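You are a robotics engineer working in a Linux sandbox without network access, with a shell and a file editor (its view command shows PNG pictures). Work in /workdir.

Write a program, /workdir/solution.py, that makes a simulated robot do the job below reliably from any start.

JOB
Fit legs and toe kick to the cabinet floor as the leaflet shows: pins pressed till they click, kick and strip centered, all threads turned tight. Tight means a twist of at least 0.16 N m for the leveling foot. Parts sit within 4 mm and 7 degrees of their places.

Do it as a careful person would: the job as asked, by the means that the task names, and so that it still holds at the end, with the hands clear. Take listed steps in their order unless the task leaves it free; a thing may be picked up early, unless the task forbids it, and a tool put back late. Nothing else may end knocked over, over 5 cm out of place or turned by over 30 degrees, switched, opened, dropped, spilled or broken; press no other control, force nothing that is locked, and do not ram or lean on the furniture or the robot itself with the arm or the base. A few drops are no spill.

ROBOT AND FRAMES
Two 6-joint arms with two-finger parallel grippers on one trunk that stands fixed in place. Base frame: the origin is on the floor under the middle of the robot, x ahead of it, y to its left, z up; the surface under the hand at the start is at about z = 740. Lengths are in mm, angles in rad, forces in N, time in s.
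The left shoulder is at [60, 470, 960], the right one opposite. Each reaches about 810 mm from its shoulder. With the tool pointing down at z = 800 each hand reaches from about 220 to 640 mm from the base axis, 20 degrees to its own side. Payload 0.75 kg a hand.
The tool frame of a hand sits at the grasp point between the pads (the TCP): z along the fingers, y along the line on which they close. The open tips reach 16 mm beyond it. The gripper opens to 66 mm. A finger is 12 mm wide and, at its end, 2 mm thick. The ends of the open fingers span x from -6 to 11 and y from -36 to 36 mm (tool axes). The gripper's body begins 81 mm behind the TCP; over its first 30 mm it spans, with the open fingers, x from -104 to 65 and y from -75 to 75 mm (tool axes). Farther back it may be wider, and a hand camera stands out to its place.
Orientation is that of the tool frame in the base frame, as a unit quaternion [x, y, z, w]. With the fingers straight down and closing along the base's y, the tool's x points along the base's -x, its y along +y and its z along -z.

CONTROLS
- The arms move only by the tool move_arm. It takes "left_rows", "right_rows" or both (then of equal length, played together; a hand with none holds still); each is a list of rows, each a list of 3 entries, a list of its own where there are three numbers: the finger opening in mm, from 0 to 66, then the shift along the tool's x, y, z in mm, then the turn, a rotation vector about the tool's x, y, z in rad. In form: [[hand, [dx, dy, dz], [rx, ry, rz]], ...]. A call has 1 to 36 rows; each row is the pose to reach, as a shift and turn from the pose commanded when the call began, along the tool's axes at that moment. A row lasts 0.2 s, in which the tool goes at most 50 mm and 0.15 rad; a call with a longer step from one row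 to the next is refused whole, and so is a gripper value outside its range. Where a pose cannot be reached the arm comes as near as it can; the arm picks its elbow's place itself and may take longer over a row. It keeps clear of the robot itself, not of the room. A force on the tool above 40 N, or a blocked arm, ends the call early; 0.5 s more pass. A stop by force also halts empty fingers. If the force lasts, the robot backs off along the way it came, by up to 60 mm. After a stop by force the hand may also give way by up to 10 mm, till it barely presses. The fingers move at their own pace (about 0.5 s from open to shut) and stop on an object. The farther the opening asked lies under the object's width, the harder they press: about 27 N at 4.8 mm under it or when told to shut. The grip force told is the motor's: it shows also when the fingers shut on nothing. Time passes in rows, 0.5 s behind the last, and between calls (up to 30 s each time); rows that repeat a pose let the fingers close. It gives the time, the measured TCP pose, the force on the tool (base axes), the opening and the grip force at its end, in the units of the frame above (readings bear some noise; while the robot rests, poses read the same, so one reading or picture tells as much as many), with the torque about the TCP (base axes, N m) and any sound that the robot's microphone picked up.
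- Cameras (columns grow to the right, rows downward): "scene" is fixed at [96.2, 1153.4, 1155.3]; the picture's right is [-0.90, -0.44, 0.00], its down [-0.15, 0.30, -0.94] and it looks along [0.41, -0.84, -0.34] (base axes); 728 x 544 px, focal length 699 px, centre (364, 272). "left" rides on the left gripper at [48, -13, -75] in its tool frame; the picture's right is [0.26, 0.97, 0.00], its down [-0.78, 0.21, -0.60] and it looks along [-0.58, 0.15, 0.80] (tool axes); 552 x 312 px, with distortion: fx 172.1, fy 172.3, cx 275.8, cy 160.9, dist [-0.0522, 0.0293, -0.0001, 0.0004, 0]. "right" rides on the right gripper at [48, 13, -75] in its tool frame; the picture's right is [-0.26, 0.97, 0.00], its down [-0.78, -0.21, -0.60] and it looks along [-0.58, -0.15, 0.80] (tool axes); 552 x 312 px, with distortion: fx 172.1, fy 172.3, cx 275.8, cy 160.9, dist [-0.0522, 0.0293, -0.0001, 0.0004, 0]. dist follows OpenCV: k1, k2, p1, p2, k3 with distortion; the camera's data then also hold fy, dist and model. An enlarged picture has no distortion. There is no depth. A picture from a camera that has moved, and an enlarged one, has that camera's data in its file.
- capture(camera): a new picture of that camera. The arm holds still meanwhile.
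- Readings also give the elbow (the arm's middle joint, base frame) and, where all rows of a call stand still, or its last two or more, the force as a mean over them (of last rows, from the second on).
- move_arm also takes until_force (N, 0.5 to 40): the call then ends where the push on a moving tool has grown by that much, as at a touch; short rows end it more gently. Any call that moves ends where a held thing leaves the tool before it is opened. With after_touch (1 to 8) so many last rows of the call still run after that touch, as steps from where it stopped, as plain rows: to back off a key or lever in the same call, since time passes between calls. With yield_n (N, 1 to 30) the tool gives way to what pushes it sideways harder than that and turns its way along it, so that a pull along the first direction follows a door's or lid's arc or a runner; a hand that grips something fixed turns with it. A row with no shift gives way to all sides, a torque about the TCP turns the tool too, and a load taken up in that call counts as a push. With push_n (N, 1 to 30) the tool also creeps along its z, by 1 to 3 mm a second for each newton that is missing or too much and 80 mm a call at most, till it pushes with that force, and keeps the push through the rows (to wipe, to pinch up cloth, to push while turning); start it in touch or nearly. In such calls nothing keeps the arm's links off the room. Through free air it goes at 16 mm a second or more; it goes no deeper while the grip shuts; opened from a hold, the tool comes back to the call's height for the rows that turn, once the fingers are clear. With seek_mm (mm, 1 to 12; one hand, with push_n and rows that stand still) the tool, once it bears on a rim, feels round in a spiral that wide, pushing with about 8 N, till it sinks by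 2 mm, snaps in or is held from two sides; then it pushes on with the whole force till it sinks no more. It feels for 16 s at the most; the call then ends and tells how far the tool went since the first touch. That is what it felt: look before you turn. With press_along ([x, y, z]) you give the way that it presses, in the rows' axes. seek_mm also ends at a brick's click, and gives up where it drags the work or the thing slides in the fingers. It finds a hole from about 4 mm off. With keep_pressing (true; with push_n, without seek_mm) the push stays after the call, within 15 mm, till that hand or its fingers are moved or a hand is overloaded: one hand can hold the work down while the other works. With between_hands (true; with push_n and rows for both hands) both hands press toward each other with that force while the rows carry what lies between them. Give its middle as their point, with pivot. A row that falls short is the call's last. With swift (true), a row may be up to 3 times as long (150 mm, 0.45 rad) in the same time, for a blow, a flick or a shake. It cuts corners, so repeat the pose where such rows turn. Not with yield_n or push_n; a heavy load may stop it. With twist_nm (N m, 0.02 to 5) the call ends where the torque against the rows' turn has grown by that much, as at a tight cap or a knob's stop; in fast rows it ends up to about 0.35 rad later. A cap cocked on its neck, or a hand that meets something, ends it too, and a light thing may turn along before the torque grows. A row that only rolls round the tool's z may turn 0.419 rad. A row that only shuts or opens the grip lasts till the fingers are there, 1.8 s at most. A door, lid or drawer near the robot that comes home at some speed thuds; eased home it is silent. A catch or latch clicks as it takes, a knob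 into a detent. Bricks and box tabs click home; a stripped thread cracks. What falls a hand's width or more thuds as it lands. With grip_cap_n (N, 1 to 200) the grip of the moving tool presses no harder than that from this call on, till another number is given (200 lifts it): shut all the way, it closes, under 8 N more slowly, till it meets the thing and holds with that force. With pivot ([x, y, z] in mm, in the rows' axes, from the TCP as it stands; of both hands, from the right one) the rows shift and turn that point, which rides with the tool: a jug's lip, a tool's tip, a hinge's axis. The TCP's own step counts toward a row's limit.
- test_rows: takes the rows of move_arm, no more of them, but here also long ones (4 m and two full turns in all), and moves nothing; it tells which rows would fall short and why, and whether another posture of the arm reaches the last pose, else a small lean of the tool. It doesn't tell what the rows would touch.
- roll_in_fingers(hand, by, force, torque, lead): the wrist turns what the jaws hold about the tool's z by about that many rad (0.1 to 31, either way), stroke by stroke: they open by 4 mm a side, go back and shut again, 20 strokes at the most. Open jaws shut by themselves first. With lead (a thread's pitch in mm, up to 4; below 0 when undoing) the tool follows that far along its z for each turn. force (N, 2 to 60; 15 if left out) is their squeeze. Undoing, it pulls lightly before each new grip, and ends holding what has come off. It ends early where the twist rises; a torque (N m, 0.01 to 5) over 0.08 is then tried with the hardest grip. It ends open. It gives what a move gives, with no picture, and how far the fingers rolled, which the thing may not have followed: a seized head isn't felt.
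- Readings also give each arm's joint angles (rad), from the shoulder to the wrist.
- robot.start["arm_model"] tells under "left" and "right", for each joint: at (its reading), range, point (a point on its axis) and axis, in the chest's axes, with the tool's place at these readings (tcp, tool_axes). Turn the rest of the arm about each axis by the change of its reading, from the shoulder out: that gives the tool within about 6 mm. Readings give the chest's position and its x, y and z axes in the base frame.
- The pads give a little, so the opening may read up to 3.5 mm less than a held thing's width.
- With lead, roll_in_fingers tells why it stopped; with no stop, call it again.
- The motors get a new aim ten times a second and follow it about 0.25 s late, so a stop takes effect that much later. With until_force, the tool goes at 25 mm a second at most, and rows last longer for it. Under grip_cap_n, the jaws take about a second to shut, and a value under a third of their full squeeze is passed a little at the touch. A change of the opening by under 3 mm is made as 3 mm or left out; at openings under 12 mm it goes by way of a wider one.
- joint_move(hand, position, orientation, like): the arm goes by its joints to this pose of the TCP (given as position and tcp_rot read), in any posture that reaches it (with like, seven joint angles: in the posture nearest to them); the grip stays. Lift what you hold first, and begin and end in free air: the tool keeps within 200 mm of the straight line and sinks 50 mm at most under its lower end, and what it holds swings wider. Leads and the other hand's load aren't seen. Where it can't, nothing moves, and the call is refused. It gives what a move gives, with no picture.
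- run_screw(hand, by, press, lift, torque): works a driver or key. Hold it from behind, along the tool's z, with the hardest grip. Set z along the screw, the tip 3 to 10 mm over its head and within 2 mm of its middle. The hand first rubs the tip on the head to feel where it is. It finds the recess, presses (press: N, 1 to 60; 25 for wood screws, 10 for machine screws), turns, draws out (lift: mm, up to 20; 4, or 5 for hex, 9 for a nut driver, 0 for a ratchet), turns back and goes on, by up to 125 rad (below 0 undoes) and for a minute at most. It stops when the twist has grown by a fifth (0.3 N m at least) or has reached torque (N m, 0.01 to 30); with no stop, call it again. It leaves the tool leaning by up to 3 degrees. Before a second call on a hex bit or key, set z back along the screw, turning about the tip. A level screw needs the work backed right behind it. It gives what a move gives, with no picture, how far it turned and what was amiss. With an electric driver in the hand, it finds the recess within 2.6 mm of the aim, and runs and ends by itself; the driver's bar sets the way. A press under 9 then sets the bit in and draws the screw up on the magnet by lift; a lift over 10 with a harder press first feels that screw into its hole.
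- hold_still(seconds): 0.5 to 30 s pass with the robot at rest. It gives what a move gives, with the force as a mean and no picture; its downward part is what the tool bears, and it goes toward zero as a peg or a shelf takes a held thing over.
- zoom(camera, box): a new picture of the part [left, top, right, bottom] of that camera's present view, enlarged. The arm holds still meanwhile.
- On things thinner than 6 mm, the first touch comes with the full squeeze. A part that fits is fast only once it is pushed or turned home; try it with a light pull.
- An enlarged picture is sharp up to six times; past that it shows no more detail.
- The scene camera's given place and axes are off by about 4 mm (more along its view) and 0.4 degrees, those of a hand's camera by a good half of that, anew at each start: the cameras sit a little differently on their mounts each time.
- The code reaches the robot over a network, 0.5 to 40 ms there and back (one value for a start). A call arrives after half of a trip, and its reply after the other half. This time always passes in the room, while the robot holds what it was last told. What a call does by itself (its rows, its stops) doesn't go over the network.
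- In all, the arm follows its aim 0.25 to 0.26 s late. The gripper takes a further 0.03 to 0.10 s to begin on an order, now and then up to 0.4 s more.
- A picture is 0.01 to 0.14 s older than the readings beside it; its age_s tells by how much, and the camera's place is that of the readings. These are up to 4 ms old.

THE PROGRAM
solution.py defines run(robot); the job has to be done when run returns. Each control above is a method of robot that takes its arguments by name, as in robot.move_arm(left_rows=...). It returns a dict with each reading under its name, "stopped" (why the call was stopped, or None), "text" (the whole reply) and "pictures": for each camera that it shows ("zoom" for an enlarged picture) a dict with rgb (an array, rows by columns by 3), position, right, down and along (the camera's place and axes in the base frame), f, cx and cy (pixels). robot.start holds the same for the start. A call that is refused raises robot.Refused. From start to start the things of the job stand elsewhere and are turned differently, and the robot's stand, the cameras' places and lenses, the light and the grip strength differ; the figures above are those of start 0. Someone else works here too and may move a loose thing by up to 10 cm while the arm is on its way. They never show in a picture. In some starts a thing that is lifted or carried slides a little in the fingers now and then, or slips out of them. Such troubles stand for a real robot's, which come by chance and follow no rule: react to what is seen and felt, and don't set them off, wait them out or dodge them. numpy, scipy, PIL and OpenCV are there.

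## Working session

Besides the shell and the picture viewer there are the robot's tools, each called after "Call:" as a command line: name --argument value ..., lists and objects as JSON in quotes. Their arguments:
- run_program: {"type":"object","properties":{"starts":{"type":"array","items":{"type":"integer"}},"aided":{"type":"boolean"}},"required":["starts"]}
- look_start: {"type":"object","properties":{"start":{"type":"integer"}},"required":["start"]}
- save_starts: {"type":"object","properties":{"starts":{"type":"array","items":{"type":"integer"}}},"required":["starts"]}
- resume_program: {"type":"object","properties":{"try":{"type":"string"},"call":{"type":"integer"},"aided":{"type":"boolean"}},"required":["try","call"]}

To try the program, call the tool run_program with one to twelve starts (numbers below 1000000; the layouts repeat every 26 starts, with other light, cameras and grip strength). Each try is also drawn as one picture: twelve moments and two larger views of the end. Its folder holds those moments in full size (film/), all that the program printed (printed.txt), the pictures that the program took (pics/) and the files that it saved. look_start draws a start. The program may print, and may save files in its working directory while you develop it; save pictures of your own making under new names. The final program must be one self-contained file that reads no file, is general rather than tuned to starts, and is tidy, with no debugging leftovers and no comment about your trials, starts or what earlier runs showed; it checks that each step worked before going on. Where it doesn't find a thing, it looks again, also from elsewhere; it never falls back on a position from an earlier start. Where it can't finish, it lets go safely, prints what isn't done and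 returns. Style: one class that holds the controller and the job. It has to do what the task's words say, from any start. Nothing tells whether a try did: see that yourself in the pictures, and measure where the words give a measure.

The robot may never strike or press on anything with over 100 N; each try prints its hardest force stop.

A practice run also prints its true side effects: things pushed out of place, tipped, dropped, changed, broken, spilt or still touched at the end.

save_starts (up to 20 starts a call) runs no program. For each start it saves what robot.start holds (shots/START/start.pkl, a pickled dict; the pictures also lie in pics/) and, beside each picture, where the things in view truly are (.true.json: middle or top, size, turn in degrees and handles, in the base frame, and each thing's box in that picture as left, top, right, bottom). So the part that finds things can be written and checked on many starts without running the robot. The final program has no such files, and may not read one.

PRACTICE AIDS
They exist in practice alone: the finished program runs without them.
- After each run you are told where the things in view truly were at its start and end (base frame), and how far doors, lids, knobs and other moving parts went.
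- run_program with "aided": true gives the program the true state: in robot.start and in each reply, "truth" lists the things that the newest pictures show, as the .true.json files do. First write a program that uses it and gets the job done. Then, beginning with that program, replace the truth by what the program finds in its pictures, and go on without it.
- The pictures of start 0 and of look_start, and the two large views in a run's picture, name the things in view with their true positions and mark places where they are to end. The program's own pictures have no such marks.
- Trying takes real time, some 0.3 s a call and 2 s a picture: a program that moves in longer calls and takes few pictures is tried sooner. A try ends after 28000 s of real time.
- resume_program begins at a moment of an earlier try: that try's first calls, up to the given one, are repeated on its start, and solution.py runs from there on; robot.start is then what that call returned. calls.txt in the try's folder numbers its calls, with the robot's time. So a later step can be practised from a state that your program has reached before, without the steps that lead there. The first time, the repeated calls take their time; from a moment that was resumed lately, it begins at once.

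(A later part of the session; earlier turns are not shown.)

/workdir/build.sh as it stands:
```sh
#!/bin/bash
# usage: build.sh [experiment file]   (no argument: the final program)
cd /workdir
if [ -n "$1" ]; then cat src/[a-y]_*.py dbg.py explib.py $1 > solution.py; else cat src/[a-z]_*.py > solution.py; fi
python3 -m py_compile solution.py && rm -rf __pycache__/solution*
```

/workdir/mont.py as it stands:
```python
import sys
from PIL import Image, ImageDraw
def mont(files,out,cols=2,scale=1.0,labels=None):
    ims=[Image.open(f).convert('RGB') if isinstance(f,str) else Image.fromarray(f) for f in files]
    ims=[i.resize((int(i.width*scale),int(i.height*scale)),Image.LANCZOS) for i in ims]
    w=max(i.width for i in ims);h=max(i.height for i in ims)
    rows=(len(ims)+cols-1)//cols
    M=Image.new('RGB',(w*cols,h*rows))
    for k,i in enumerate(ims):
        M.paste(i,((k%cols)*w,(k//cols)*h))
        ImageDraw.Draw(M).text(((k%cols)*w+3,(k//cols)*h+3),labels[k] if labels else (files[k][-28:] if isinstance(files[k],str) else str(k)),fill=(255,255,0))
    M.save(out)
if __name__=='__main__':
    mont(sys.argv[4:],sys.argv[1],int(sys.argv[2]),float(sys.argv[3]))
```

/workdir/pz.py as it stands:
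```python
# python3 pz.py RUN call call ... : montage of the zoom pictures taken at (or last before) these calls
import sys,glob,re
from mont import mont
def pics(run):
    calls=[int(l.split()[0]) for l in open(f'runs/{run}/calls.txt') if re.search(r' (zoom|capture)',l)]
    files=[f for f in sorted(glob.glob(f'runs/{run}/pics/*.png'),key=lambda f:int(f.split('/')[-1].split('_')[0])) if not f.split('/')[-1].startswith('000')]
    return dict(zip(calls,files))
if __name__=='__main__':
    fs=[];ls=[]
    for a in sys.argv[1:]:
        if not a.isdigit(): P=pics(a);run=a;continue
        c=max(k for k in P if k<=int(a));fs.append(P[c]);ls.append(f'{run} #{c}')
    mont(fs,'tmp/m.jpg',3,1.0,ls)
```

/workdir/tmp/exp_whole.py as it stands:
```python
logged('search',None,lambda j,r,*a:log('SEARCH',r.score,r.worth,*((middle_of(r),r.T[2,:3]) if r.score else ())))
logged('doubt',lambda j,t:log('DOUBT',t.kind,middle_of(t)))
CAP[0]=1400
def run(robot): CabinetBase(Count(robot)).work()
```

```bash
cd /workdir; ls runs/043_start25/ov | grep -E "^0(373|389|406)"; python3 pz.py 043_start25 373 374 406; python3 - <<'E'
from mont import mont
import glob
mont([sorted(glob.glob(f'runs/043_start25/ov/0{n}*'))[0] for n in (373,389,406)],'tmp/m2.jpg',3,.7)
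E
sed -n 268,300p runs/043_start29/log.txt | cut -c1-200; sed -n 1,3p runs/043_start29/log.txt; grep -n "PICK socket" runs/043_start29/log.txt
```

```text
0373_leg.jpg
0389_leg.jpg
0406_leg.jpg
[ 893 #167]   fit socket 0.3 326 [-0.3 -1.  -1.9 -0.5 -0.2 -0.1] sd [2 3 7 5 4 3]
[ 893 #167]   fit socket 0.33 326 [-0.3 -1.1 -1.9 -0.9  0.1  0.1] sd [2 3 6 3 4 3]
[ 893 #167]   fit socket 0.17 345 [ 0.2  0.4 -0.2  0.2  0.  -0.1] sd [2 2 8 6 5 3]
[ 893 #167]   fit socket 0.17 346 [ 0.   0.1  0.8  0.3  0.2 -0. ] sd [2 2 7 6 5 3]
[ 896 #167]   fit socket 0.41 162 [-1.2  0.6 -4.1 -1.1  2.9 -4.8] sd [ 2  5 12  5  4  6]
[ 896 #167]   fit socket 0.37 188 [ 1.   0.2  1.4 -5.9 -7.4 -1.8] sd [ 2  5 10  7  3  6]
[ 897 #167]   fit socket 0.38 211 [ 6.4  0.1  2.9  1.6 -8.2  8.1] sd [ 9  3  9  8 21  7]
[ 897 #167]   fit socket 0.37 245 [-0.2 -3.1 -4.8 -2.6 -3.5  2.7] sd [1 3 9 3 3 4]
[ 897 #167]   fit socket 0.19 164 [ 1.6 -0.4 -3.6  1.4  0.4  0.9] sd [ 6  6 24 19 27  7]
[ 897 #167]   fit socket 0.24 308 [ -1.5  -1.2 -11.    4.7   4.8  -2.3] sd [2 3 8 9 5 4]
[ 897 #167]   fit socket 0.31 196 [  0.9  -2.4  -0.4  -6.9 -10.9  -0.6] sd [ 2  4 14  4  7  7]
[ 897 #167]   fit socket 0.3 254 [ -1.3  -4.9  -6.3  -0.3  -2.9 -10. ] sd [ 2  3 11  3  3  5]
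[ 897 #167]   fit socket 0.45 210 [ -1.4  -5.1 -16.1  -4.5  -3.4 -14.2] sd [ 1  4 11  5  3  6]
[ 897 #167]   fit socket 0.28 233 [-0.5  0.6 -2.1  4.5  4.8 -9.8] sd [ 4  3 10  7 10  4]
[ 897 #167]   fit socket 0.47 157 [ -0.2   0.8  -0.2 -18.3  -3.4  -6.4] sd [ 7  6 16 16 18  8]
[ 898 #167]   fit socket 0.45 293 [ -0.3  -2.3 -11.   -7.7   6.5  -9.1] sd [1 3 8 6 6 4]
[ 898 #167]   fit socket 0.45 231 [ 0.8  0.3  5.4 -8.1  7.1  4.5] sd [ 8  3  8  6 19  7]
[ 898 #167]   fit socket 0.46 305 [ -3.6  -6.5 -11.8   0.9   2.6 -12.3] sd [ 6  3  7  5 14  6]
[ 898 #167]   fit socket 0.32 145 [ 0.4 -1.6 -3.7  0.9 -2.2  3.8] sd [ 2  4 13  4  7  7]
[ 898 #167]   fit socket 0.37 234 [ -2.9  -1.9  -4.5   4.1 -11.1   3.9] sd [ 2  4 10  8  6  5]
[ 898 #167]   fit socket 0.33 333 [-9.3  2.4  1.8  6.1 18.4 -5.9] sd [4 4 9 5 9 5]
[ 898 #167]   fit socket 0.39 150 [  1.3  -1.2  -8.1 -13.8  -1.   -6.7] sd [ 2  4 10 18 16  7]
[ 898 #167]   fit socket 0.46 306 [ -8.8  -8.6 -18.8  -8.   20.2 -14.8] sd [ 8  3  7  5 17  7]
[ 899 #167]   fit socket 0.3 280 [ 0.8 -1.1  0.7 -0.5  2.9  6.9] sd [ 4  5 19  4 12  6]
[ 899 #167]   fit socket 0.3 232 [-3.5  0.4 -4.8  2.5  6.   2.1] sd [12  7 20 11 41 10]
[ 899 #167]   fit socket 0.41 218 [ 1.  -4.4 -1.2 -4.1 -2.4  0.7] sd [ 1  4 10  5  2  6]
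[ 899 #167]   fit socket 0.33 307 [ -1.5 -10.6 -10.  -10.3   7.5 -12.5] sd [2 5 7 9 5 4]
[ 899 #167]   fit socket 0.35 306 [-0.6 -8.4 -8.5 -7.   8.1  1.2] sd [2 5 7 9 5 4]
[ 899 #167] SEARCH 0.37 23.53 [345.2 349.8 759.1] [ 0. -0. -1.]
[ 932 #175] STATE sweep0175
[ 937 #175] rediscover socket [304.4 359.5 757.5]
[ 937 #175] PICK socket [304. 359. 758.] left cost 0.34 last True tilt 0 0 swing [0. 0. 0.] w 36.9 to [311. -41. 758.]
[ 955 #178]   fit socket 0.05 346 [ 3.7  0.1  0.8  0.  -0.1 -1.7] sd [1 2 4 5 3 3]
[ 534 #78] THINGS kick:0.74 leaflet:0.85 strip:0.96 block:0.92 pin:0.78 pin:0.78 pin:0.76 pin:0.76 socket:0.81 socket:0.80 socket:0.76 foot:0.85 foot:0.85 foot:0.84 foot:0.79 clip:0.77 clip:0.75 leg:0.67 leg:0.66 leg:0.65 leg:0.64 MB 298
[ 534 #78] STATE survey
[ 534 #78] STEP socket 0
4:[ 536 #78] PICK socket [461. 629. 758.] left cost 0.0 last True tilt 0 0 swing [0. 0. 0.] w 36.9 to [471. 249. 758.]
18:[ 631 #98] PICK socket [484. 373. 758.] left cost 3.08 last False tilt 0 0 swing [0. 0. 0.] w 36.9 to [340. -16. 767.]
22:[ 689 #111] PICK socket [326. -23. 776.] right cost 0.08 last True tilt 5 5 swing [ 0. -0. -0.] w 36.9 to [451. -50. 758.]
37:[ 770 #136] PICK socket [342. 424. 758.] left cost 0.08 last True tilt 5 5 swing [-0. -0. -0.] w 36.9 to [331. 258. 758.]
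299:[ 937 #175] PICK socket [304. 359. 758.] left cost 0.34 last True tilt 0 0 swing [0. 0. 0.] w 36.9 to [311. -41. 758.]
304:[ 972 #182] PICK socket [338. 430. 758.] left cost 0.25 last True tilt 0 0 swing [0. 0. 0.] w 36.9 to [311. -41. 758.]
```

View /workdir/tmp/m2.jpg

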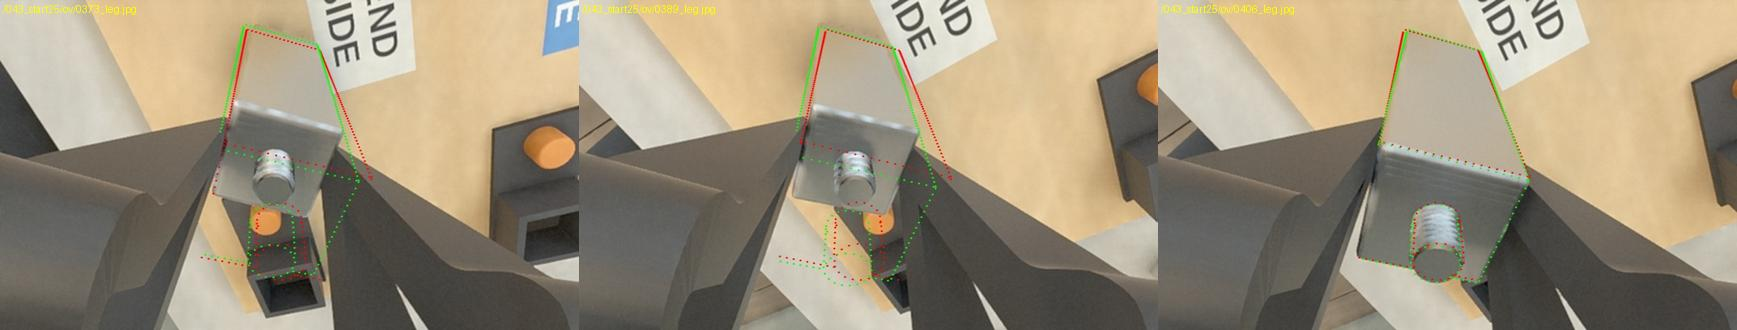

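```bash
cd /workdir; cp exp.py tmp/exp_lean.py; cp tmp/exp_whole.py exp.py; python3 lint.py | grep -v "field unused"; ./build.sh exp.py && rm -rf tmp/src_ctx12a && cp -r src tmp/src_ctx12a; df -h /workdir | tail -1
```

```text
longest line 135
/dev/vda        252G  3.8G   78G   5% /
```

Call:
run_program --starts '[51,27,28,31,32,40,42,45,46,47]'

```text
start 51: the program ran to its end; ended at 1486 s after 957 calls; force stops 0; side effects: none; picture: runs/045_start51/film.png
truly, at the start (base frame, mm): cabinet floor panel middle [426.0, 111.0, 749.0], turned -89.0 degrees; leg socket middle [345.0, 359.0, 757.0], turned 168.0 degrees; square leg middle [392.0, -188.0, 791.0], turned -76.0 degrees; leg socket middle [339.0, 450.0, 757.0], turned -11.0 degrees; square leg middle [497.0, -149.0, 791.0], turned -33.0 degrees; leg socket middle [464.0, 341.0, 757.0], turned -3.0 degrees; square leg middle [410.0, -412.0, 791.0], turned 82.0 degrees; leg socket middle [438.0, 435.0, 757.0], turned -87.0 degrees; square leg middle [373.0, -299.0, 791.0], turned -12.0 degrees; toe kick clip middle [681.0, 364.0, 754.0], turned 166.0 degrees; toe kick clip middle [562.0, 591.0, 754.0], turned 132.0 degrees; toe kick middle [679.0, 74.0, 786.0], turned -99.0 degrees; sealing strip middle [594.0, 143.0, 748.0], turned -93.0 degrees; locking pin middle [272.0, 529.0, 748.0], turned 101.0 degrees; leveling foot middle [454.0, -268.0, 752.0], turned 17.0 degrees; locking pin middle [295.0, 619.0, 748.0], turned -91.0 degrees
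truly, at the end (base frame, mm): cabinet floor panel middle [426.0, 111.0, 749.0], turned -89.0 degrees; leg socket middle [338.0, 241.0, 766.0], turned -90.0 degrees; square leg middle [482.0, -38.0, 813.0], turned -89.0 degrees; leg socket middle [343.0, -23.0, 766.0], turned 90.0 degrees; square leg middle [477.0, 261.0, 813.0], turned 1.0 degrees; leg socket middle [482.0, -21.0, 766.0], turned 91.0 degrees; square leg middle [343.0, -41.0, 813.0], turned 88.0 degrees; leg socket middle [478.0, 244.0, 766.0], turned -89.0 degrees; square leg middle [338.0, 259.0, 813.0], turned -2.0 degrees; toe kick clip middle [496.0, -38.0, 798.0], turned -89.0 degrees; toe kick clip middle [491.0, 261.0, 798.0], turned -89.0 degrees; toe kick middle [516.0, 113.0, 826.0], turned -89.0 degrees; sealing strip middle [517.0, 111.0, 862.0], turned -89.0 degrees; locking pin middle [479.0, 217.0, 762.0], turned -133.0 degrees; leveling foot middle [477.0, 261.0, 864.0], turned 33.0 degrees; locking pin middle [482.0, 6.0, 761.0], turned 78.0 degrees

start 27: the program ran to its end; ended at 1447 s after 928 calls; force stops 0; side effects: none; picture: runs/045_start27/film.png
truly, at the start (base frame, mm): cabinet floor panel middle [422.0, 205.0, 749.0], turned -88.0 degrees; leg socket middle [402.0, 460.0, 757.0], turned -21.0 degrees; square leg middle [394.0, -70.0, 791.0], turned 114.0 degrees; leg socket middle [359.0, 543.0, 757.0], turned 3.0 degrees; square leg middle [584.0, -63.0, 791.0], turned 178.0 degrees; leg socket middle [504.0, 455.0, 757.0], turned 90.0 degrees; square leg middle [467.0, -218.0, 791.0], turned -145.0 degrees; leg socket middle [486.0, 550.0, 757.0], turned 9.0 degrees; square leg middle [600.0, -250.0, 791.0], turned 86.0 degrees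; toe kick clip middle [657.0, 567.0, 754.0], turned 8.0 degrees; toe kick clip middle [679.0, 480.0, 754.0], turned 62.0 degrees; toe kick middle [641.0, 180.0, 786.0], turned -96.0 degrees; sealing strip middle [578.0, 200.0, 748.0], turned -90.0 degrees; locking pin middle [442.0, 699.0, 748.0], turned -142.0 degrees; leveling foot middle [661.0, -112.0, 752.0], turned 152.0 degrees; locking pin middle [610.0, 665.0, 748.0], turned -22.0 degrees
truly, at the end (base frame, mm): cabinet floor panel middle [422.0, 204.0, 749.0], turned -88.0 degrees; leg socket middle [333.0, 334.0, 766.0], turned -90.0 degrees; square leg middle [472.0, 356.0, 813.0], turned 92.0 degrees; leg socket middle [341.0, 69.0, 766.0], turned 91.0 degrees; square leg middle [341.0, 51.0, 813.0], turned -179.0 degrees; leg socket middle [481.0, 73.0, 766.0], turned 92.0 degrees; square leg middle [481.0, 56.0, 813.0], turned -178.0 degrees; leg socket middle [473.0, 338.0, 766.0], turned -88.0 degrees; square leg middle [333.0, 352.0, 813.0], turned -1.0 degrees; toe kick clip middle [495.0, 56.0, 798.0], turned -88.0 degrees; toe kick clip middle [486.0, 356.0, 798.0], turned -88.0 degrees; toe kick middle [513.0, 207.0, 826.0], turned -88.0 degrees; sealing strip middle [514.0, 205.0, 862.0], turned 92.0 degrees; locking pin middle [474.0, 312.0, 762.0], turned -102.0 degrees; leveling foot middle [341.0, 51.0, 864.0], turned 124.0 degrees; leveling foot middle [473.0, 356.0, 864.0], turned 53.0 degrees

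start 28: the program ran to its end; ended at 1646 s after 1016 calls; force stops 2, the hardest at 40 N; side effects: none; picture: runs/045_start28/film.png
truly, at the start (base frame, mm): cabinet floor panel middle [415.0, 100.0, 749.0], turned -90.0 degrees; leg socket middle [368.0, 367.0, 757.0], turned 3.0 degrees; square leg middle [489.0, -175.0, 791.0], turned -22.0 degrees; leg socket middle [554.0, 592.0, 757.0], turned -174.0 degrees; square leg middle [317.0, -272.0, 791.0], turned -134.0 degrees; leg socket middle [480.0, 373.0, 757.0], turned 60.0 degrees; square leg middle [561.0, -158.0, 791.0], turned 25.0 degrees; leg socket middle [716.0, 232.0, 757.0], turned -91.0 degrees; square leg middle [499.0, -240.0, 791.0], turned -93.0 degrees; toe kick clip middle [565.0, 382.0, 754.0], turned -90.0 degrees; toe kick clip middle [664.0, 411.0, 754.0], turned 110.0 degrees; toe kick middle [631.0, 123.0, 786.0], turned -89.0 degrees; sealing strip middle [578.0, 85.0, 748.0], turned -91.0 degrees; locking pin middle [290.0, 362.0, 748.0], turned 155.0 degrees; leveling foot middle [571.0, -229.0, 752.0], turned -113.0 degrees; locking pin middle [566.0, 466.0, 748.0], turned 42.0 degrees
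truly, at the end (base frame, mm): cabinet floor panel middle [416.0, 99.0, 749.0], turned -90.0 degrees; leg socket middle [331.0, 232.0, 766.0], turned -91.0 degrees; square leg middle [470.0, 250.0, 813.0], turned 0.0 degrees; leg socket middle [470.0, -33.0, 766.0], turned 90.0 degrees; square leg middle [331.0, 249.0, 813.0], turned -92.0 degrees; leg socket middle [470.0, 232.0, 766.0], turned -90.0 degrees; square leg middle [470.0, -51.0, 813.0], turned -90.0 degrees; leg socket middle [331.0, -33.0, 766.0], turned 89.0 degrees; square leg middle [331.0, -51.0, 813.0], turned -92.0 degrees; toe kick clip middle [484.0, 249.0, 798.0], turned -90.0 degrees; toe kick clip middle [484.0, -51.0, 798.0], turned -90.0 degrees; toe kick middle [507.0, 98.0, 826.0], turned -90.0 degrees; sealing strip middle [508.0, 100.0, 862.0], turned -90.0 degrees; locking pin middle [331.0, 205.0, 761.0], turned -70.0 degrees; leveling foot middle [331.0, 249.0, 864.0], turned -3.0 degrees; locking pin middle [471.0, 205.0, 762.0], turned -101.0 degrees

start 31: the program ran to its end; ended at 1390 s after 906 calls; force stops 0; side effects: none; picture: runs/045_start31/film.png
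truly, at the start (base frame, mm): cabinet floor panel middle [391.0, 88.0, 749.0], turned -92.0 degrees; leg socket middle [602.0, 614.0, 757.0], turned 65.0 degrees; square leg middle [370.0, -358.0, 791.0], turned 57.0 degrees; leg socket middle [452.0, 371.0, 757.0], turned -5.0 degrees; square leg middle [474.0, -249.0, 791.0], turned -98.0 degrees; leg socket middle [549.0, 385.0, 757.0], turned -83.0 degrees; square leg middle [520.0, -296.0, 791.0], turned -89.0 degrees; leg socket middle [310.0, 584.0, 757.0], turned -157.0 degrees; square leg middle [434.0, -159.0, 791.0], turned 14.0 degrees; toe kick clip middle [658.0, 373.0, 754.0], turned 79.0 degrees; toe kick clip middle [772.0, 413.0, 754.0], turned 88.0 degrees; toe kick middle [635.0, 99.0, 786.0], turned -90.0 degrees; sealing strip middle [550.0, 65.0, 748.0], turned -90.0 degrees; locking pin middle [371.0, 421.0, 748.0], turned 120.0 degrees; leveling foot middle [317.0, -192.0, 752.0], turned -123.0 degrees; locking pin middle [320.0, 345.0, 748.0], turned -6.0 degrees
truly, at the end (base frame, mm): cabinet floor panel middle [392.0, 87.0, 749.0], turned -92.0 degrees; leg socket middle [451.0, 217.0, 766.0], turned -92.0 degrees; square leg middle [440.0, -65.0, 813.0], turned -2.0 degrees; leg socket middle [441.0, -48.0, 766.0], turned 88.0 degrees; square leg middle [313.0, 240.0, 813.0], turned 175.0 degrees; leg socket middle [312.0, 222.0, 766.0], turned -94.0 degrees; square leg middle [301.0, -60.0, 813.0], turned -95.0 degrees; leg socket middle [302.0, -42.0, 766.0], turned 86.0 degrees; square leg middle [452.0, 234.0, 813.0], turned -92.0 degrees; toe kick clip middle [465.0, 234.0, 798.0], turned -92.0 degrees; toe kick clip middle [454.0, -65.0, 798.0], turned -92.0 degrees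; toe kick middle [482.0, 83.0, 826.0], turned -92.0 degrees; sealing strip middle [483.0, 81.0, 862.0], turned -92.0 degrees; locking pin middle [443.0, -21.0, 761.0], turned 71.0 degrees; leveling foot middle [441.0, -65.0, 864.0], turned -138.0 degrees; locking pin middle [451.0, 191.0, 761.0], turned -136.0 degrees

start 32: the program ran to its end; ended at 1396 s after 907 calls; force stops 0; side effects: none; picture: runs/045_start32/film.png
truly, at the start (base frame, mm): cabinet floor panel middle [413.0, 179.0, 749.0], turned -94.0 degrees; leg socket middle [317.0, 439.0, 757.0], turned -71.0 degrees; square leg middle [409.0, -201.0, 791.0], turned 141.0 degrees; leg socket middle [553.0, 707.0, 757.0], turned -21.0 degrees; square leg middle [293.0, -67.0, 791.0], turned 137.0 degrees; leg socket middle [419.0, 438.0, 757.0], turned -4.0 degrees; square leg middle [647.0, -84.0, 791.0], turned -72.0 degrees; leg socket middle [635.0, 547.0, 757.0], turned -95.0 degrees; square leg middle [593.0, -136.0, 791.0], turned 164.0 degrees; toe kick clip middle [460.0, 688.0, 754.0], turned -151.0 degrees; toe kick clip middle [550.0, 503.0, 754.0], turned 127.0 degrees; toe kick middle [643.0, 192.0, 786.0], turned -89.0 degrees; sealing strip middle [582.0, 256.0, 748.0], turned 89.0 degrees; locking pin middle [549.0, 572.0, 748.0], turned -37.0 degrees; leveling foot middle [682.0, -235.0, 752.0], turned -26.0 degrees; locking pin middle [602.0, 638.0, 748.0], turned -146.0 degrees
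truly, at the end (base frame, mm): cabinet floor panel middle [413.0, 178.0, 749.0], turned -94.0 degrees; leg socket middle [319.0, 52.0, 766.0], turned 84.0 degrees; square leg middle [457.0, 25.0, 813.0], turned -94.0 degrees; leg socket middle [477.0, 307.0, 766.0], turned -94.0 degrees; square leg middle [478.0, 324.0, 813.0], turned 86.0 degrees; leg socket middle [337.0, 317.0, 766.0], turned -95.0 degrees; square leg middle [318.0, 35.0, 813.0], turned -97.0 degrees; leg socket middle [458.0, 42.0, 766.0], turned 86.0 degrees; square leg middle [339.0, 334.0, 813.0], turned -7.0 degrees; toe kick clip middle [491.0, 323.0, 798.0], turned -94.0 degrees; toe kick clip middle [470.0, 23.0, 798.0], turned -94.0 degrees; toe kick middle [503.0, 172.0, 826.0], turned -94.0 degrees; sealing strip middle [505.0, 170.0, 862.0], turned 86.0 degrees; leveling foot middle [318.0, 35.0, 864.0], turned -47.0 degrees; locking pin middle [460.0, 69.0, 762.0], turned 72.0 degrees; leveling foot middle [478.0, 324.0, 864.0], turned 94.0 degrees

start 40: the program ran to its end; ended at 1087 s after 693 calls; force stops 0; side effects: none; picture: runs/045_start40/film.png
truly, at the start (base frame, mm): cabinet floor panel middle [419.0, 79.0, 749.0], turned -87.0 degrees; leg socket middle [315.0, 352.0, 757.0], turned 24.0 degrees; square leg middle [491.0, -255.0, 791.0], turned 29.0 degrees; leg socket middle [299.0, 457.0, 757.0], turned -1.0 degrees; square leg middle [375.0, -243.0, 791.0], turned -15.0 degrees; leg socket middle [585.0, 386.0, 757.0], turned -76.0 degrees; square leg middle [444.0, -178.0, 791.0], turned -34.0 degrees; leg socket middle [503.0, 344.0, 757.0], turned -118.0 degrees; square leg middle [400.0, -318.0, 791.0], turned -121.0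 degrees; toe kick clip middle [743.0, 366.0, 754.0], turned -138.0 degrees; toe kick clip middle [639.0, 512.0, 754.0], turned -89.0 degrees; toe kick middle [686.0, 69.0, 786.0], turned -81.0 degrees; sealing strip middle [586.0, 116.0, 748.0], turned -87.0 degrees; locking pin middle [420.0, 461.0, 748.0], turned 78.0 degrees; leveling foot middle [480.0, -360.0, 752.0], turned 113.0 degrees; locking pin middle [517.0, 596.0, 748.0], turned -72.0 degrees
truly, at the end (base frame, mm): cabinet floor panel middle [418.0, 78.0, 749.0], turned -88.0 degrees; leg socket middle [328.0, 207.0, 766.0], turned -88.0 degrees; square leg middle [491.0, -255.0, 791.0], turned 29.0 degrees; leg socket middle [338.0, -58.0, 766.0], turned 92.0 degrees; square leg middle [375.0, -243.0, 791.0], turned -15.0 degrees; leg socket middle [469.0, 212.0, 766.0], turned -88.0 degrees; square leg middle [444.0, -178.0, 791.0], turned -34.0 degrees; leg socket middle [478.0, -52.0, 766.0], turned 92.0 degrees; square leg middle [400.0, -318.0, 791.0], turned -121.0 degrees; toe kick clip middle [743.0, 366.0, 754.0], turned -138.0 degrees; toe kick clip middle [639.0, 512.0, 754.0], turned -89.0 degrees; toe kick middle [686.0, 69.0, 786.0], turned -81.0 degrees; sealing strip middle [586.0, 116.0, 748.0], turned -87.0 degrees; locking pin middle [479.0, -37.0, 770.0], turned 178.0 degrees; leveling foot middle [480.0, -360.0, 752.0], turned 113.0 degrees; locking pin middle [469.0, 186.0, 762.0], turned -132.0 degrees
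Stopped because a pin was not found. Not done: pin 2, pin 3, pin 4, leg 1, leg 2, leg 3, leg 4, clip 1, clip 2, foot 1, foot 2, foot 3, foot 4, kick 1, strip 1.

start 42: the program ran to its end; ended at 1350 s after 869 calls; force stops 1, the hardest at 40 N; side effects: none; picture: runs/045_start42/film.png
truly, at the start (base frame, mm): cabinet floor panel middle [399.0, 140.0, 749.0], turned -88.0 degrees; leg socket middle [356.0, 402.0, 757.0], turned -45.0 degrees; square leg middle [278.0, -89.0, 791.0], turned -170.0 degrees; leg socket middle [335.0, 488.0, 757.0], turned 10.0 degrees; square leg middle [485.0, -393.0, 791.0], turned 2.0 degrees; leg socket middle [514.0, 675.0, 757.0], turned -25.0 degrees; square leg middle [569.0, -340.0, 791.0], turned -58.0 degrees; leg socket middle [779.0, 323.0, 757.0], turned 20.0 degrees; square leg middle [531.0, -230.0, 791.0], turned 140.0 degrees; toe kick clip middle [552.0, 461.0, 754.0], turned 97.0 degrees; toe kick clip middle [651.0, 548.0, 754.0], turned 87.0 degrees; toe kick middle [637.0, 58.0, 786.0], turned -96.0 degrees; sealing strip middle [577.0, 174.0, 748.0], turned -89.0 degrees; locking pin middle [416.0, 494.0, 748.0], turned -83.0 degrees; leveling foot middle [466.0, -130.0, 752.0], turned -60.0 degrees; locking pin middle [692.0, 359.0, 748.0], turned -160.0 degrees
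truly, at the end (base frame, mm): cabinet floor panel middle [400.0, 141.0, 749.0], turned -88.0 degrees; leg socket middle [310.0, 270.0, 766.0], turned -89.0 degrees; square leg middle [448.0, 293.0, 813.0], turned -178.0 degrees; leg socket middle [459.0, 11.0, 766.0], turned 92.0 degrees; square leg middle [321.0, -13.0, 813.0], turned 0.0 degrees; leg socket middle [449.0, 275.0, 766.0], turned -88.0 degrees; square leg middle [310.0, 287.0, 813.0], turned -89.0 degrees; leg socket middle [320.0, 5.0, 766.0], turned 91.0 degrees; square leg middle [460.0, -7.0, 813.0], turned -178.0 degrees; toe kick clip middle [462.0, 293.0, 798.0], turned -88.0 degrees; toe kick clip middle [473.0, -6.0, 798.0], turned -88.0 degrees; toe kick middle [490.0, 145.0, 826.0], turned -88.0 degrees; sealing strip middle [492.0, 142.0, 862.0], turned -88.0 degrees; locking pin middle [451.0, 249.0, 761.0], turned -87.0 degrees; leveling foot middle [460.0, -7.0, 864.0], turned -23.0 degrees; locking pin middle [459.0, 37.0, 762.0], turned 60.0 degrees

start 45: the program ran to its end; ended at 1581 s after 1046 calls; force stops 0; side effects: none; picture: runs/045_start45/film.png
truly, at the start (base frame, mm): cabinet floor panel middle [397.0, 141.0, 749.0], turned -93.0 degrees; leg socket middle [304.0, 418.0, 757.0], turned -8.0 degrees; square leg middle [442.0, -213.0, 791.0], turned 104.0 degrees; leg socket middle [309.0, 493.0, 757.0], turned 3.0 degrees; square leg middle [404.0, -278.0, 791.0], turned -3.0 degrees; leg socket middle [432.0, 413.0, 757.0], turned 49.0 degrees; square leg middle [585.0, -129.0, 791.0], turned -163.0 degrees; leg socket middle [716.0, 539.0, 757.0], turned 35.0 degrees; square leg middle [520.0, -108.0, 791.0], turned -162.0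 degrees; toe kick clip middle [591.0, 466.0, 754.0], turned 107.0 degrees; toe kick clip middle [451.0, 709.0, 754.0], turned -84.0 degrees; toe kick middle [644.0, 112.0, 786.0], turned -90.0 degrees; sealing strip middle [707.0, 193.0, 748.0], turned 92.0 degrees; locking pin middle [464.0, 627.0, 748.0], turned -45.0 degrees; leveling foot middle [579.0, -364.0, 752.0], turned 124.0 degrees; locking pin middle [446.0, 488.0, 748.0], turned -110.0 degrees
truly, at the end (base frame, mm): cabinet floor panel middle [398.0, 141.0, 749.0], turned -94.0 degrees; leg socket middle [322.0, 279.0, 766.0], turned -95.0 degrees; square leg middle [462.0, 287.0, 813.0], turned 86.0 degrees; leg socket middle [444.0, 6.0, 766.0], turned 86.0 degrees; square leg middle [323.0, 296.0, 813.0], turned -97.0 degrees; leg socket middle [461.0, 269.0, 766.0], turned -94.0 degrees; square leg middle [304.0, -3.0, 813.0], turned 176.0 degrees; leg socket middle [305.0, 14.0, 766.0], turned 85.0 degrees; square leg middle [443.0, -12.0, 813.0], turned -94.0 degrees; toe kick clip middle [457.0, -13.0, 798.0], turned -94.0 degrees; toe kick clip middle [476.0, 286.0, 798.0], turned -94.0 degrees; toe kick middle [489.0, 135.0, 826.0], turned -94.0 degrees; sealing strip middle [490.0, 133.0, 862.0], turned 86.0 degrees; locking pin middle [320.0, 252.0, 761.0], turned -106.0 degrees; leveling foot middle [462.0, 287.0, 864.0], turned 122.0 degrees; locking pin middle [460.0, 243.0, 761.0], turned -91.0 degrees

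start 46: the program ran to its end; ended at 1309 s after 866 calls; force stops 0; side effects: none; picture: runs/045_start46/film.png
truly, at the start (base frame, mm): cabinet floor panel middle [413.0, 187.0, 749.0], turned -88.0 degrees; leg socket middle [473.0, 424.0, 757.0], turned 3.0 degrees; square leg middle [499.0, -322.0, 791.0], turned 87.0 degrees; leg socket middle [337.0, 453.0, 757.0], turned -127.0 degrees; square leg middle [503.0, -47.0, 791.0], turned 20.0 degrees; leg socket middle [384.0, 538.0, 757.0], turned -175.0 degrees; square leg middle [416.0, -113.0, 791.0], turned -62.0 degrees; leg socket middle [681.0, 436.0, 757.0], turned -2.0 degrees; square leg middle [362.0, -284.0, 791.0], turned 102.0 degrees; toe kick clip middle [593.0, 450.0, 754.0], turned -88.0 degrees; toe kick clip middle [558.0, 540.0, 754.0], turned -98.0 degrees; toe kick middle [682.0, 200.0, 786.0], turned -87.0 degrees; sealing strip middle [589.0, 115.0, 748.0], turned -85.0 degrees; locking pin middle [593.0, 613.0, 748.0], turned 35.0 degrees; leveling foot middle [350.0, -57.0, 752.0], turned 57.0 degrees; locking pin middle [427.0, 695.0, 748.0], turned -74.0 degrees
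truly, at the end (base frame, mm): cabinet floor panel middle [414.0, 186.0, 749.0], turned -88.0 degrees; leg socket middle [464.0, 320.0, 766.0], turned -88.0 degrees; square leg middle [472.0, 38.0, 813.0], turned 92.0 degrees; leg socket middle [325.0, 317.0, 766.0], turned -90.0 degrees; square leg middle [333.0, 34.0, 813.0], turned 0.0 degrees; leg socket middle [472.0, 55.0, 766.0], turned 92.0 degrees; square leg middle [464.0, 338.0, 813.0], turned -178.0 degrees; leg socket middle [333.0, 51.0, 766.0], turned 90.0 degrees; square leg middle [325.0, 334.0, 813.0], turned -1.0 degrees; toe kick clip middle [486.0, 38.0, 798.0], turned -88.0 degrees; toe kick clip middle [477.0, 338.0, 798.0], turned -88.0 degrees; toe kick middle [504.0, 189.0, 826.0], turned -88.0 degrees; sealing strip middle [506.0, 189.0, 862.0], turned -88.0 degrees; leveling foot middle [464.0, 338.0, 864.0], turned -124.0 degrees; locking pin middle [466.0, 294.0, 762.0], turned -116.0 degrees; leveling foot middle [333.0, 34.0, 864.0], turned 139.0 degrees

start 47: the program ran to its end; ended at 1396 s after 917 calls; force stops 0; side effects: none; picture: runs/045_start47/film.png
truly, at the start (base frame, mm): cabinet floor panel middle [385.0, 209.0, 749.0], turned -91.0 degrees; leg socket middle [360.0, 461.0, 757.0], turned -167.0 degrees; square leg middle [398.0, -201.0, 791.0], turned 154.0 degrees; leg socket middle [343.0, 549.0, 757.0], turned -16.0 degrees; square leg middle [292.0, -67.0, 791.0], turned 59.0 degrees; leg socket middle [678.0, 486.0, 757.0], turned 23.0 degrees; square leg middle [502.0, -65.0, 791.0], turned 12.0 degrees; leg socket middle [568.0, 529.0, 757.0], turned 24.0 degrees; square leg middle [293.0, -169.0, 791.0], turned -157.0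 degrees; toe kick clip middle [464.0, 471.0, 754.0], turned -37.0 degrees; toe kick clip middle [446.0, 726.0, 754.0], turned -51.0 degrees; toe kick middle [675.0, 212.0, 786.0], turned -84.0 degrees; sealing strip middle [599.0, 210.0, 748.0], turned -93.0 degrees; locking pin middle [471.0, 655.0, 748.0], turned 128.0 degrees; leveling foot middle [403.0, -65.0, 752.0], turned -138.0 degrees; locking pin middle [676.0, 607.0, 748.0], turned -55.0 degrees
truly, at the end (base frame, mm): cabinet floor panel middle [386.0, 209.0, 749.0], turned -91.0 degrees; leg socket middle [439.0, 76.0, 766.0], turned 89.0 degrees; square leg middle [299.0, 60.0, 813.0], turned 178.0 degrees; leg socket middle [302.0, 342.0, 766.0], turned -92.0 degrees; square leg middle [441.0, 358.0, 813.0], turned -1.0 degrees; leg socket middle [300.0, 77.0, 766.0], turned 88.0 degrees; square leg middle [438.0, 58.0, 813.0], turned 89.0 degrees; leg socket middle [441.0, 341.0, 766.0], turned -91.0 degrees; square leg middle [302.0, 360.0, 813.0], turned 86.0 degrees; toe kick clip middle [452.0, 58.0, 798.0], turned -91.0 degrees; toe kick clip middle [455.0, 359.0, 798.0], turned -91.0 degrees; toe kick middle [476.0, 210.0, 826.0], turned -91.0 degrees; sealing strip middle [477.0, 207.0, 862.0], turned -91.0 degrees; locking pin middle [442.0, 314.0, 761.0], turned -105.0 degrees; leveling foot middle [442.0, 358.0, 864.0], turned -154.0 degrees; locking pin middle [440.0, 102.0, 761.0], turned -179.0 degrees
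```

```bash
cd /workdir; cat chk.py; python3 chk.py <<'E'
51 426 111 -89 516 113 826 517 111 862
27 422 204 -88 513 207 826 514 205 862
28 416 99 -90 507 98 826 508 100 862
31 392 87 -92 482 83 826 483 81 862
32 413 178 -94 503 172 826 505 170 862
42 400 141 -88 490 145 826 492 142 862
45 398 141 -94 489 135 826 490 133 862
46 414 186 -88 504 189 826 506 189 862
47 386 209 -91 476 210 826 477 207 862
E
for s in 51 27 28 31 32 40 42 45 46 47; do echo == $s snaps $(grep -c snap runs/045_start$s/replies.txt); grep -E "TROUBLE|DOUBT|rediscover|TEXT.*(stopped|thud|left the)|BAR|MAKE" runs/045_start$s/log.txt | grep -v "twist\|torque" | cut -c1-190 | head -30; done
```

```text
# python3 chk.py  (rows: start, panel x y yaw, kick x y z, strip x y z)
import numpy as np,sys
for l in sys.stdin:
    s,px,py,yaw,*r=map(float,l.split());a=np.radians(yaw);X=np.array([np.cos(a),np.sin(a)]);Y=np.array([-X[1],X[0]]);o=[]
    for (x,y,z),z0 in ((r[:3],758+29.2+40),(r[3:],758+97.2+8)):
        d=np.array([x-px,y-py]);e=np.array([d@X,d@Y-89.85,z-z0]);o.append('%s |%.1f|'%(e.round(1),np.linalg.norm(e)))
    print(int(s),'kick',o[0],'strip',o[1])
51 kick [-0.4  0.2 -1.2] |1.3| strip [ 1.6  1.1 -1.2] |2.3|
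27 kick [ 0.2  1.2 -1.2] |1.7| strip [ 2.2  2.1 -1.2] |3.3|
28 kick [ 1.   1.2 -1.2] |1.9| strip [-1.   2.2 -1.2] |2.7|
31 kick [ 0.9  0.2 -1.2] |1.5| strip [ 2.8  1.3 -1.2] |3.3|
32 kick [-0.3  0.3 -1.2] |1.3| strip [ 1.6  2.5 -1.2] |3.2|
42 kick [-0.9  0.2 -1.2] |1.5| strip [ 2.2  2.1 -1.2] |3.3|
45 kick [-0.4  1.3 -1.2] |1.8| strip [ 1.6  2.5 -1.2] |3.2|
46 kick [ 0.1  0.2 -1.2] |1.2| strip [ 0.2  2.2 -1.2] |2.5|
47 kick [-2.6  0.1 -1.2] |2.8| strip [ 0.4  1.2 -1.2] |1.7|
== 51 snaps 4
[1790 #292] rediscover pin [641.4 522.  748. ]
[5575 #875] BAR True [ 2.1  0.3 -0.3 -4.4 -0.   0.1]
[5699 #888] BAR True [ 0.1 -0.2 -1.  -4.7  0.   0. ]
[5930 #912] BAR True [-0.6  7.2 -2.5 -5.1  0.   0.1]
[6167 #927] BAR True [ 0.4  6.4  0.2 12.1 -0.   0. ]
[6439 #941] BAR True [ 3.3  2.4 -0.9 -1.4 -0.   0.1]
[6696 #956] BAR True [-0.3  2.  -1.1 -1.5 -0.   0.1]
== 27 snaps 4
[2293 #380] TROUBLE RuntimeError('the leg has slid in the fingers') sight_held:1753 < pick:1779
[5343 #875] BAR True [ 0.8  0.3 -1.  -2.2  0.   0. ]
[5545 #898] BAR True [-0.5  3.5 -2.5 -2.2  0.  -0. ]
[5774 #913] BAR True [ 1.1  2.9 -0.9 -0.7 -0.   0.1]
[6022 #927] BAR True [ 0.6  2.4 -1.3 -1.2 -0.   0. ]
== 28 snaps 4
[2542 #404] TROUBLE RuntimeError('the leg has left the fingers') measure_held:1729 < sight_held:1751 < sight_target:1819 < aim:1835 < enter:1879 < insert:2250
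[2561 #407] TEXT move_arm stopped in row 7 (right hand): the force on the tool passed its limit at 40 N (the readings are from after the stop); the commanded pose is now the measured one
[2561 #407] TROUBLE RuntimeError('the right hand met something') slide_to:1628 < put_down:1958 < lay_aside:1973
[2579 #411] TEXT move_arm stopped in row 5 (right hand): the force on the tool passed its limit at 40 N (the readings are from after the stop); the commanded pose is now the measured one
[2579 #411] TROUBLE RuntimeError('the right hand met something') slide_to:1628 < put_down:1958 < lay_aside:1973
[2621 #421] DOUBT leg [ 526.9 -126.   791. ]
[2786 #431] rediscover leg [ 474.2 -118.6  752. ]
[6033 #971] BAR True [ 0.7  0.2 -1.3 -2.9  0.   0. ]
[6236 #998] BAR True [-1.   7.1 -2.2 -3.2  0.   0.1]
[6477 #1015] BAR True [-0.7  2.1 -0.8 -0.6 -0.   0.1]
== 31 snaps 4
[5460 #864] BAR True [ 0.8  0.3 -1.2 -2.3  0.  -0. ]
[5674 #889] BAR True [-1.7  6.1 -0.4 -2.5  0.   0.2]
[5952 #905] BAR True [ 1.   1.9 -0.8 -0.8 -0.   0.1]
== 32 snaps 4
[ 653 #81] DOUBT socket [553.  707.5 757.5]
[ 668 #85] rediscover socket [606.2 783.7 757.5]
[5404 #866] BAR True [ 0.4 -0.2 -1.4 -3.2  0.  -0.1]
[5632 #891] BAR True [-2.9  6.1 -2.6 -4.   0.  -0.1]
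[5856 #906] BAR True [ 1.2  2.3 -0.8 -1.1 -0.   0. ]
== 40 snaps 1
[ 593 #81] DOUBT socket [584.  377.5 757.5]
[ 609 #85] rediscover socket [651.7 413.2 757.5]
[2044 #312] TROUBLE RuntimeError('the pin did not go in') enter:1892 < insert:2250
[2066 #314] TEXT move_arm stopped in row 7 (right hand): the force on the tool changed by as much as was asked; the commanded pose now lies on the row's line, as far along as the tool got
[2102 #321] DOUBT pin [467.5 -25.5 776.3]
[2317 #392] TROUBLE RuntimeError('a pin was not found') rediscover:1433 < loose:1407 < bring:2190 < insert:2248
[2845 #474] rediscover pin [661.9 365.8 754.1]
[2877 #477] DOUBT pin [661.9 365.8 754.1]
[3091 #548] TROUBLE RuntimeError('a pin was not found') rediscover:1433 < loose:1407 < bring:2190 < insert:2248
[3325 #620] TROUBLE RuntimeError('a pin was not found') rediscover:1433 < loose:1407 < bring:2190 < insert:2248
[3565 #692] TROUBLE RuntimeError('a pin was not found') rediscover:1433 < loose:1407 < bring:2190 < insert:2248
== 42 snaps 4
[2306 #356] TROUBLE RuntimeError('the leg has slid in the fingers') sight_held:1753 < pick:1779
[5049 #797] TEXT move_arm stopped in row 5 (left hand): the force on the tool passed its limit at 40 N (the readings are from after the stop); the commanded pose is now the measured one
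[5204 #815] BAR True [-2.3  0.3  0.6 -3.1 -0.   0.1]
[5349 #829] BAR True [-0.3 -0.  -0.6 -4.2 -0.   0.1]
[5560 #854] BAR True [-2.7  5.9 -2.5 -3.1 -0.   0.1]
[5793 #868] BAR True [ 0.4  2.  -1.2 -0.2 -0.   0.1]
== 45 snaps 4
[2633 #427] TROUBLE RuntimeError('the leg has slid in the fingers') sight_held:1753 < pick:1779
[2991 #506] TROUBLE RuntimeError('the clip has slid in the fingers') sight_held:1753 < pick:1779
[5735 #930] BAR True [-1.4 -0.3  0.2 -2.5 -0.1  0.2]
[5865 #945] BAR True [-0.7 -1.1 -0.3 -2.5 -0.   0. ]
[6369 #996] TROUBLE RuntimeError('the strip did not go in') hook:1924 < insert:2246
[6620 #1031] BAR True [ 0.2  5.7 -1.6 -5.  -0.  -0. ]
[6887 #1045] BAR True [ 0.5  2.3 -1.1 -1.1 -0.  -0. ]
== 46 snaps 4
[5148 #824] BAR True [ 0.8  0.8 -1.3 -3.6  0.   0. ]
[5388 #851] BAR True [-1.1  6.5 -2.4 -2.9  0.   0.1]
[5627 #865] BAR True [-0.3  2.  -1.1 -0.3 -0.  -0. ]
== 47 snaps 4
[1410 #222] DOUBT pin [627.2 577.4 748. ]
[1424 #226] rediscover pin [611.5 574.1 748. ]
[5380 #850] BAR True [ 6.4  0.1 -0.3 -2.6 -0.   0. ]
[5507 #863] BAR True [-1.1  0.1  0.  -2.4 -0.1  0.1]
[5854 #902] BAR True [-1.5  5.4 -0.6 -2.2 -0.   0.1]
[6079 #916] BAR True [-1.2  1.7 -0.9 -0.5 -0.   0.1]
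```

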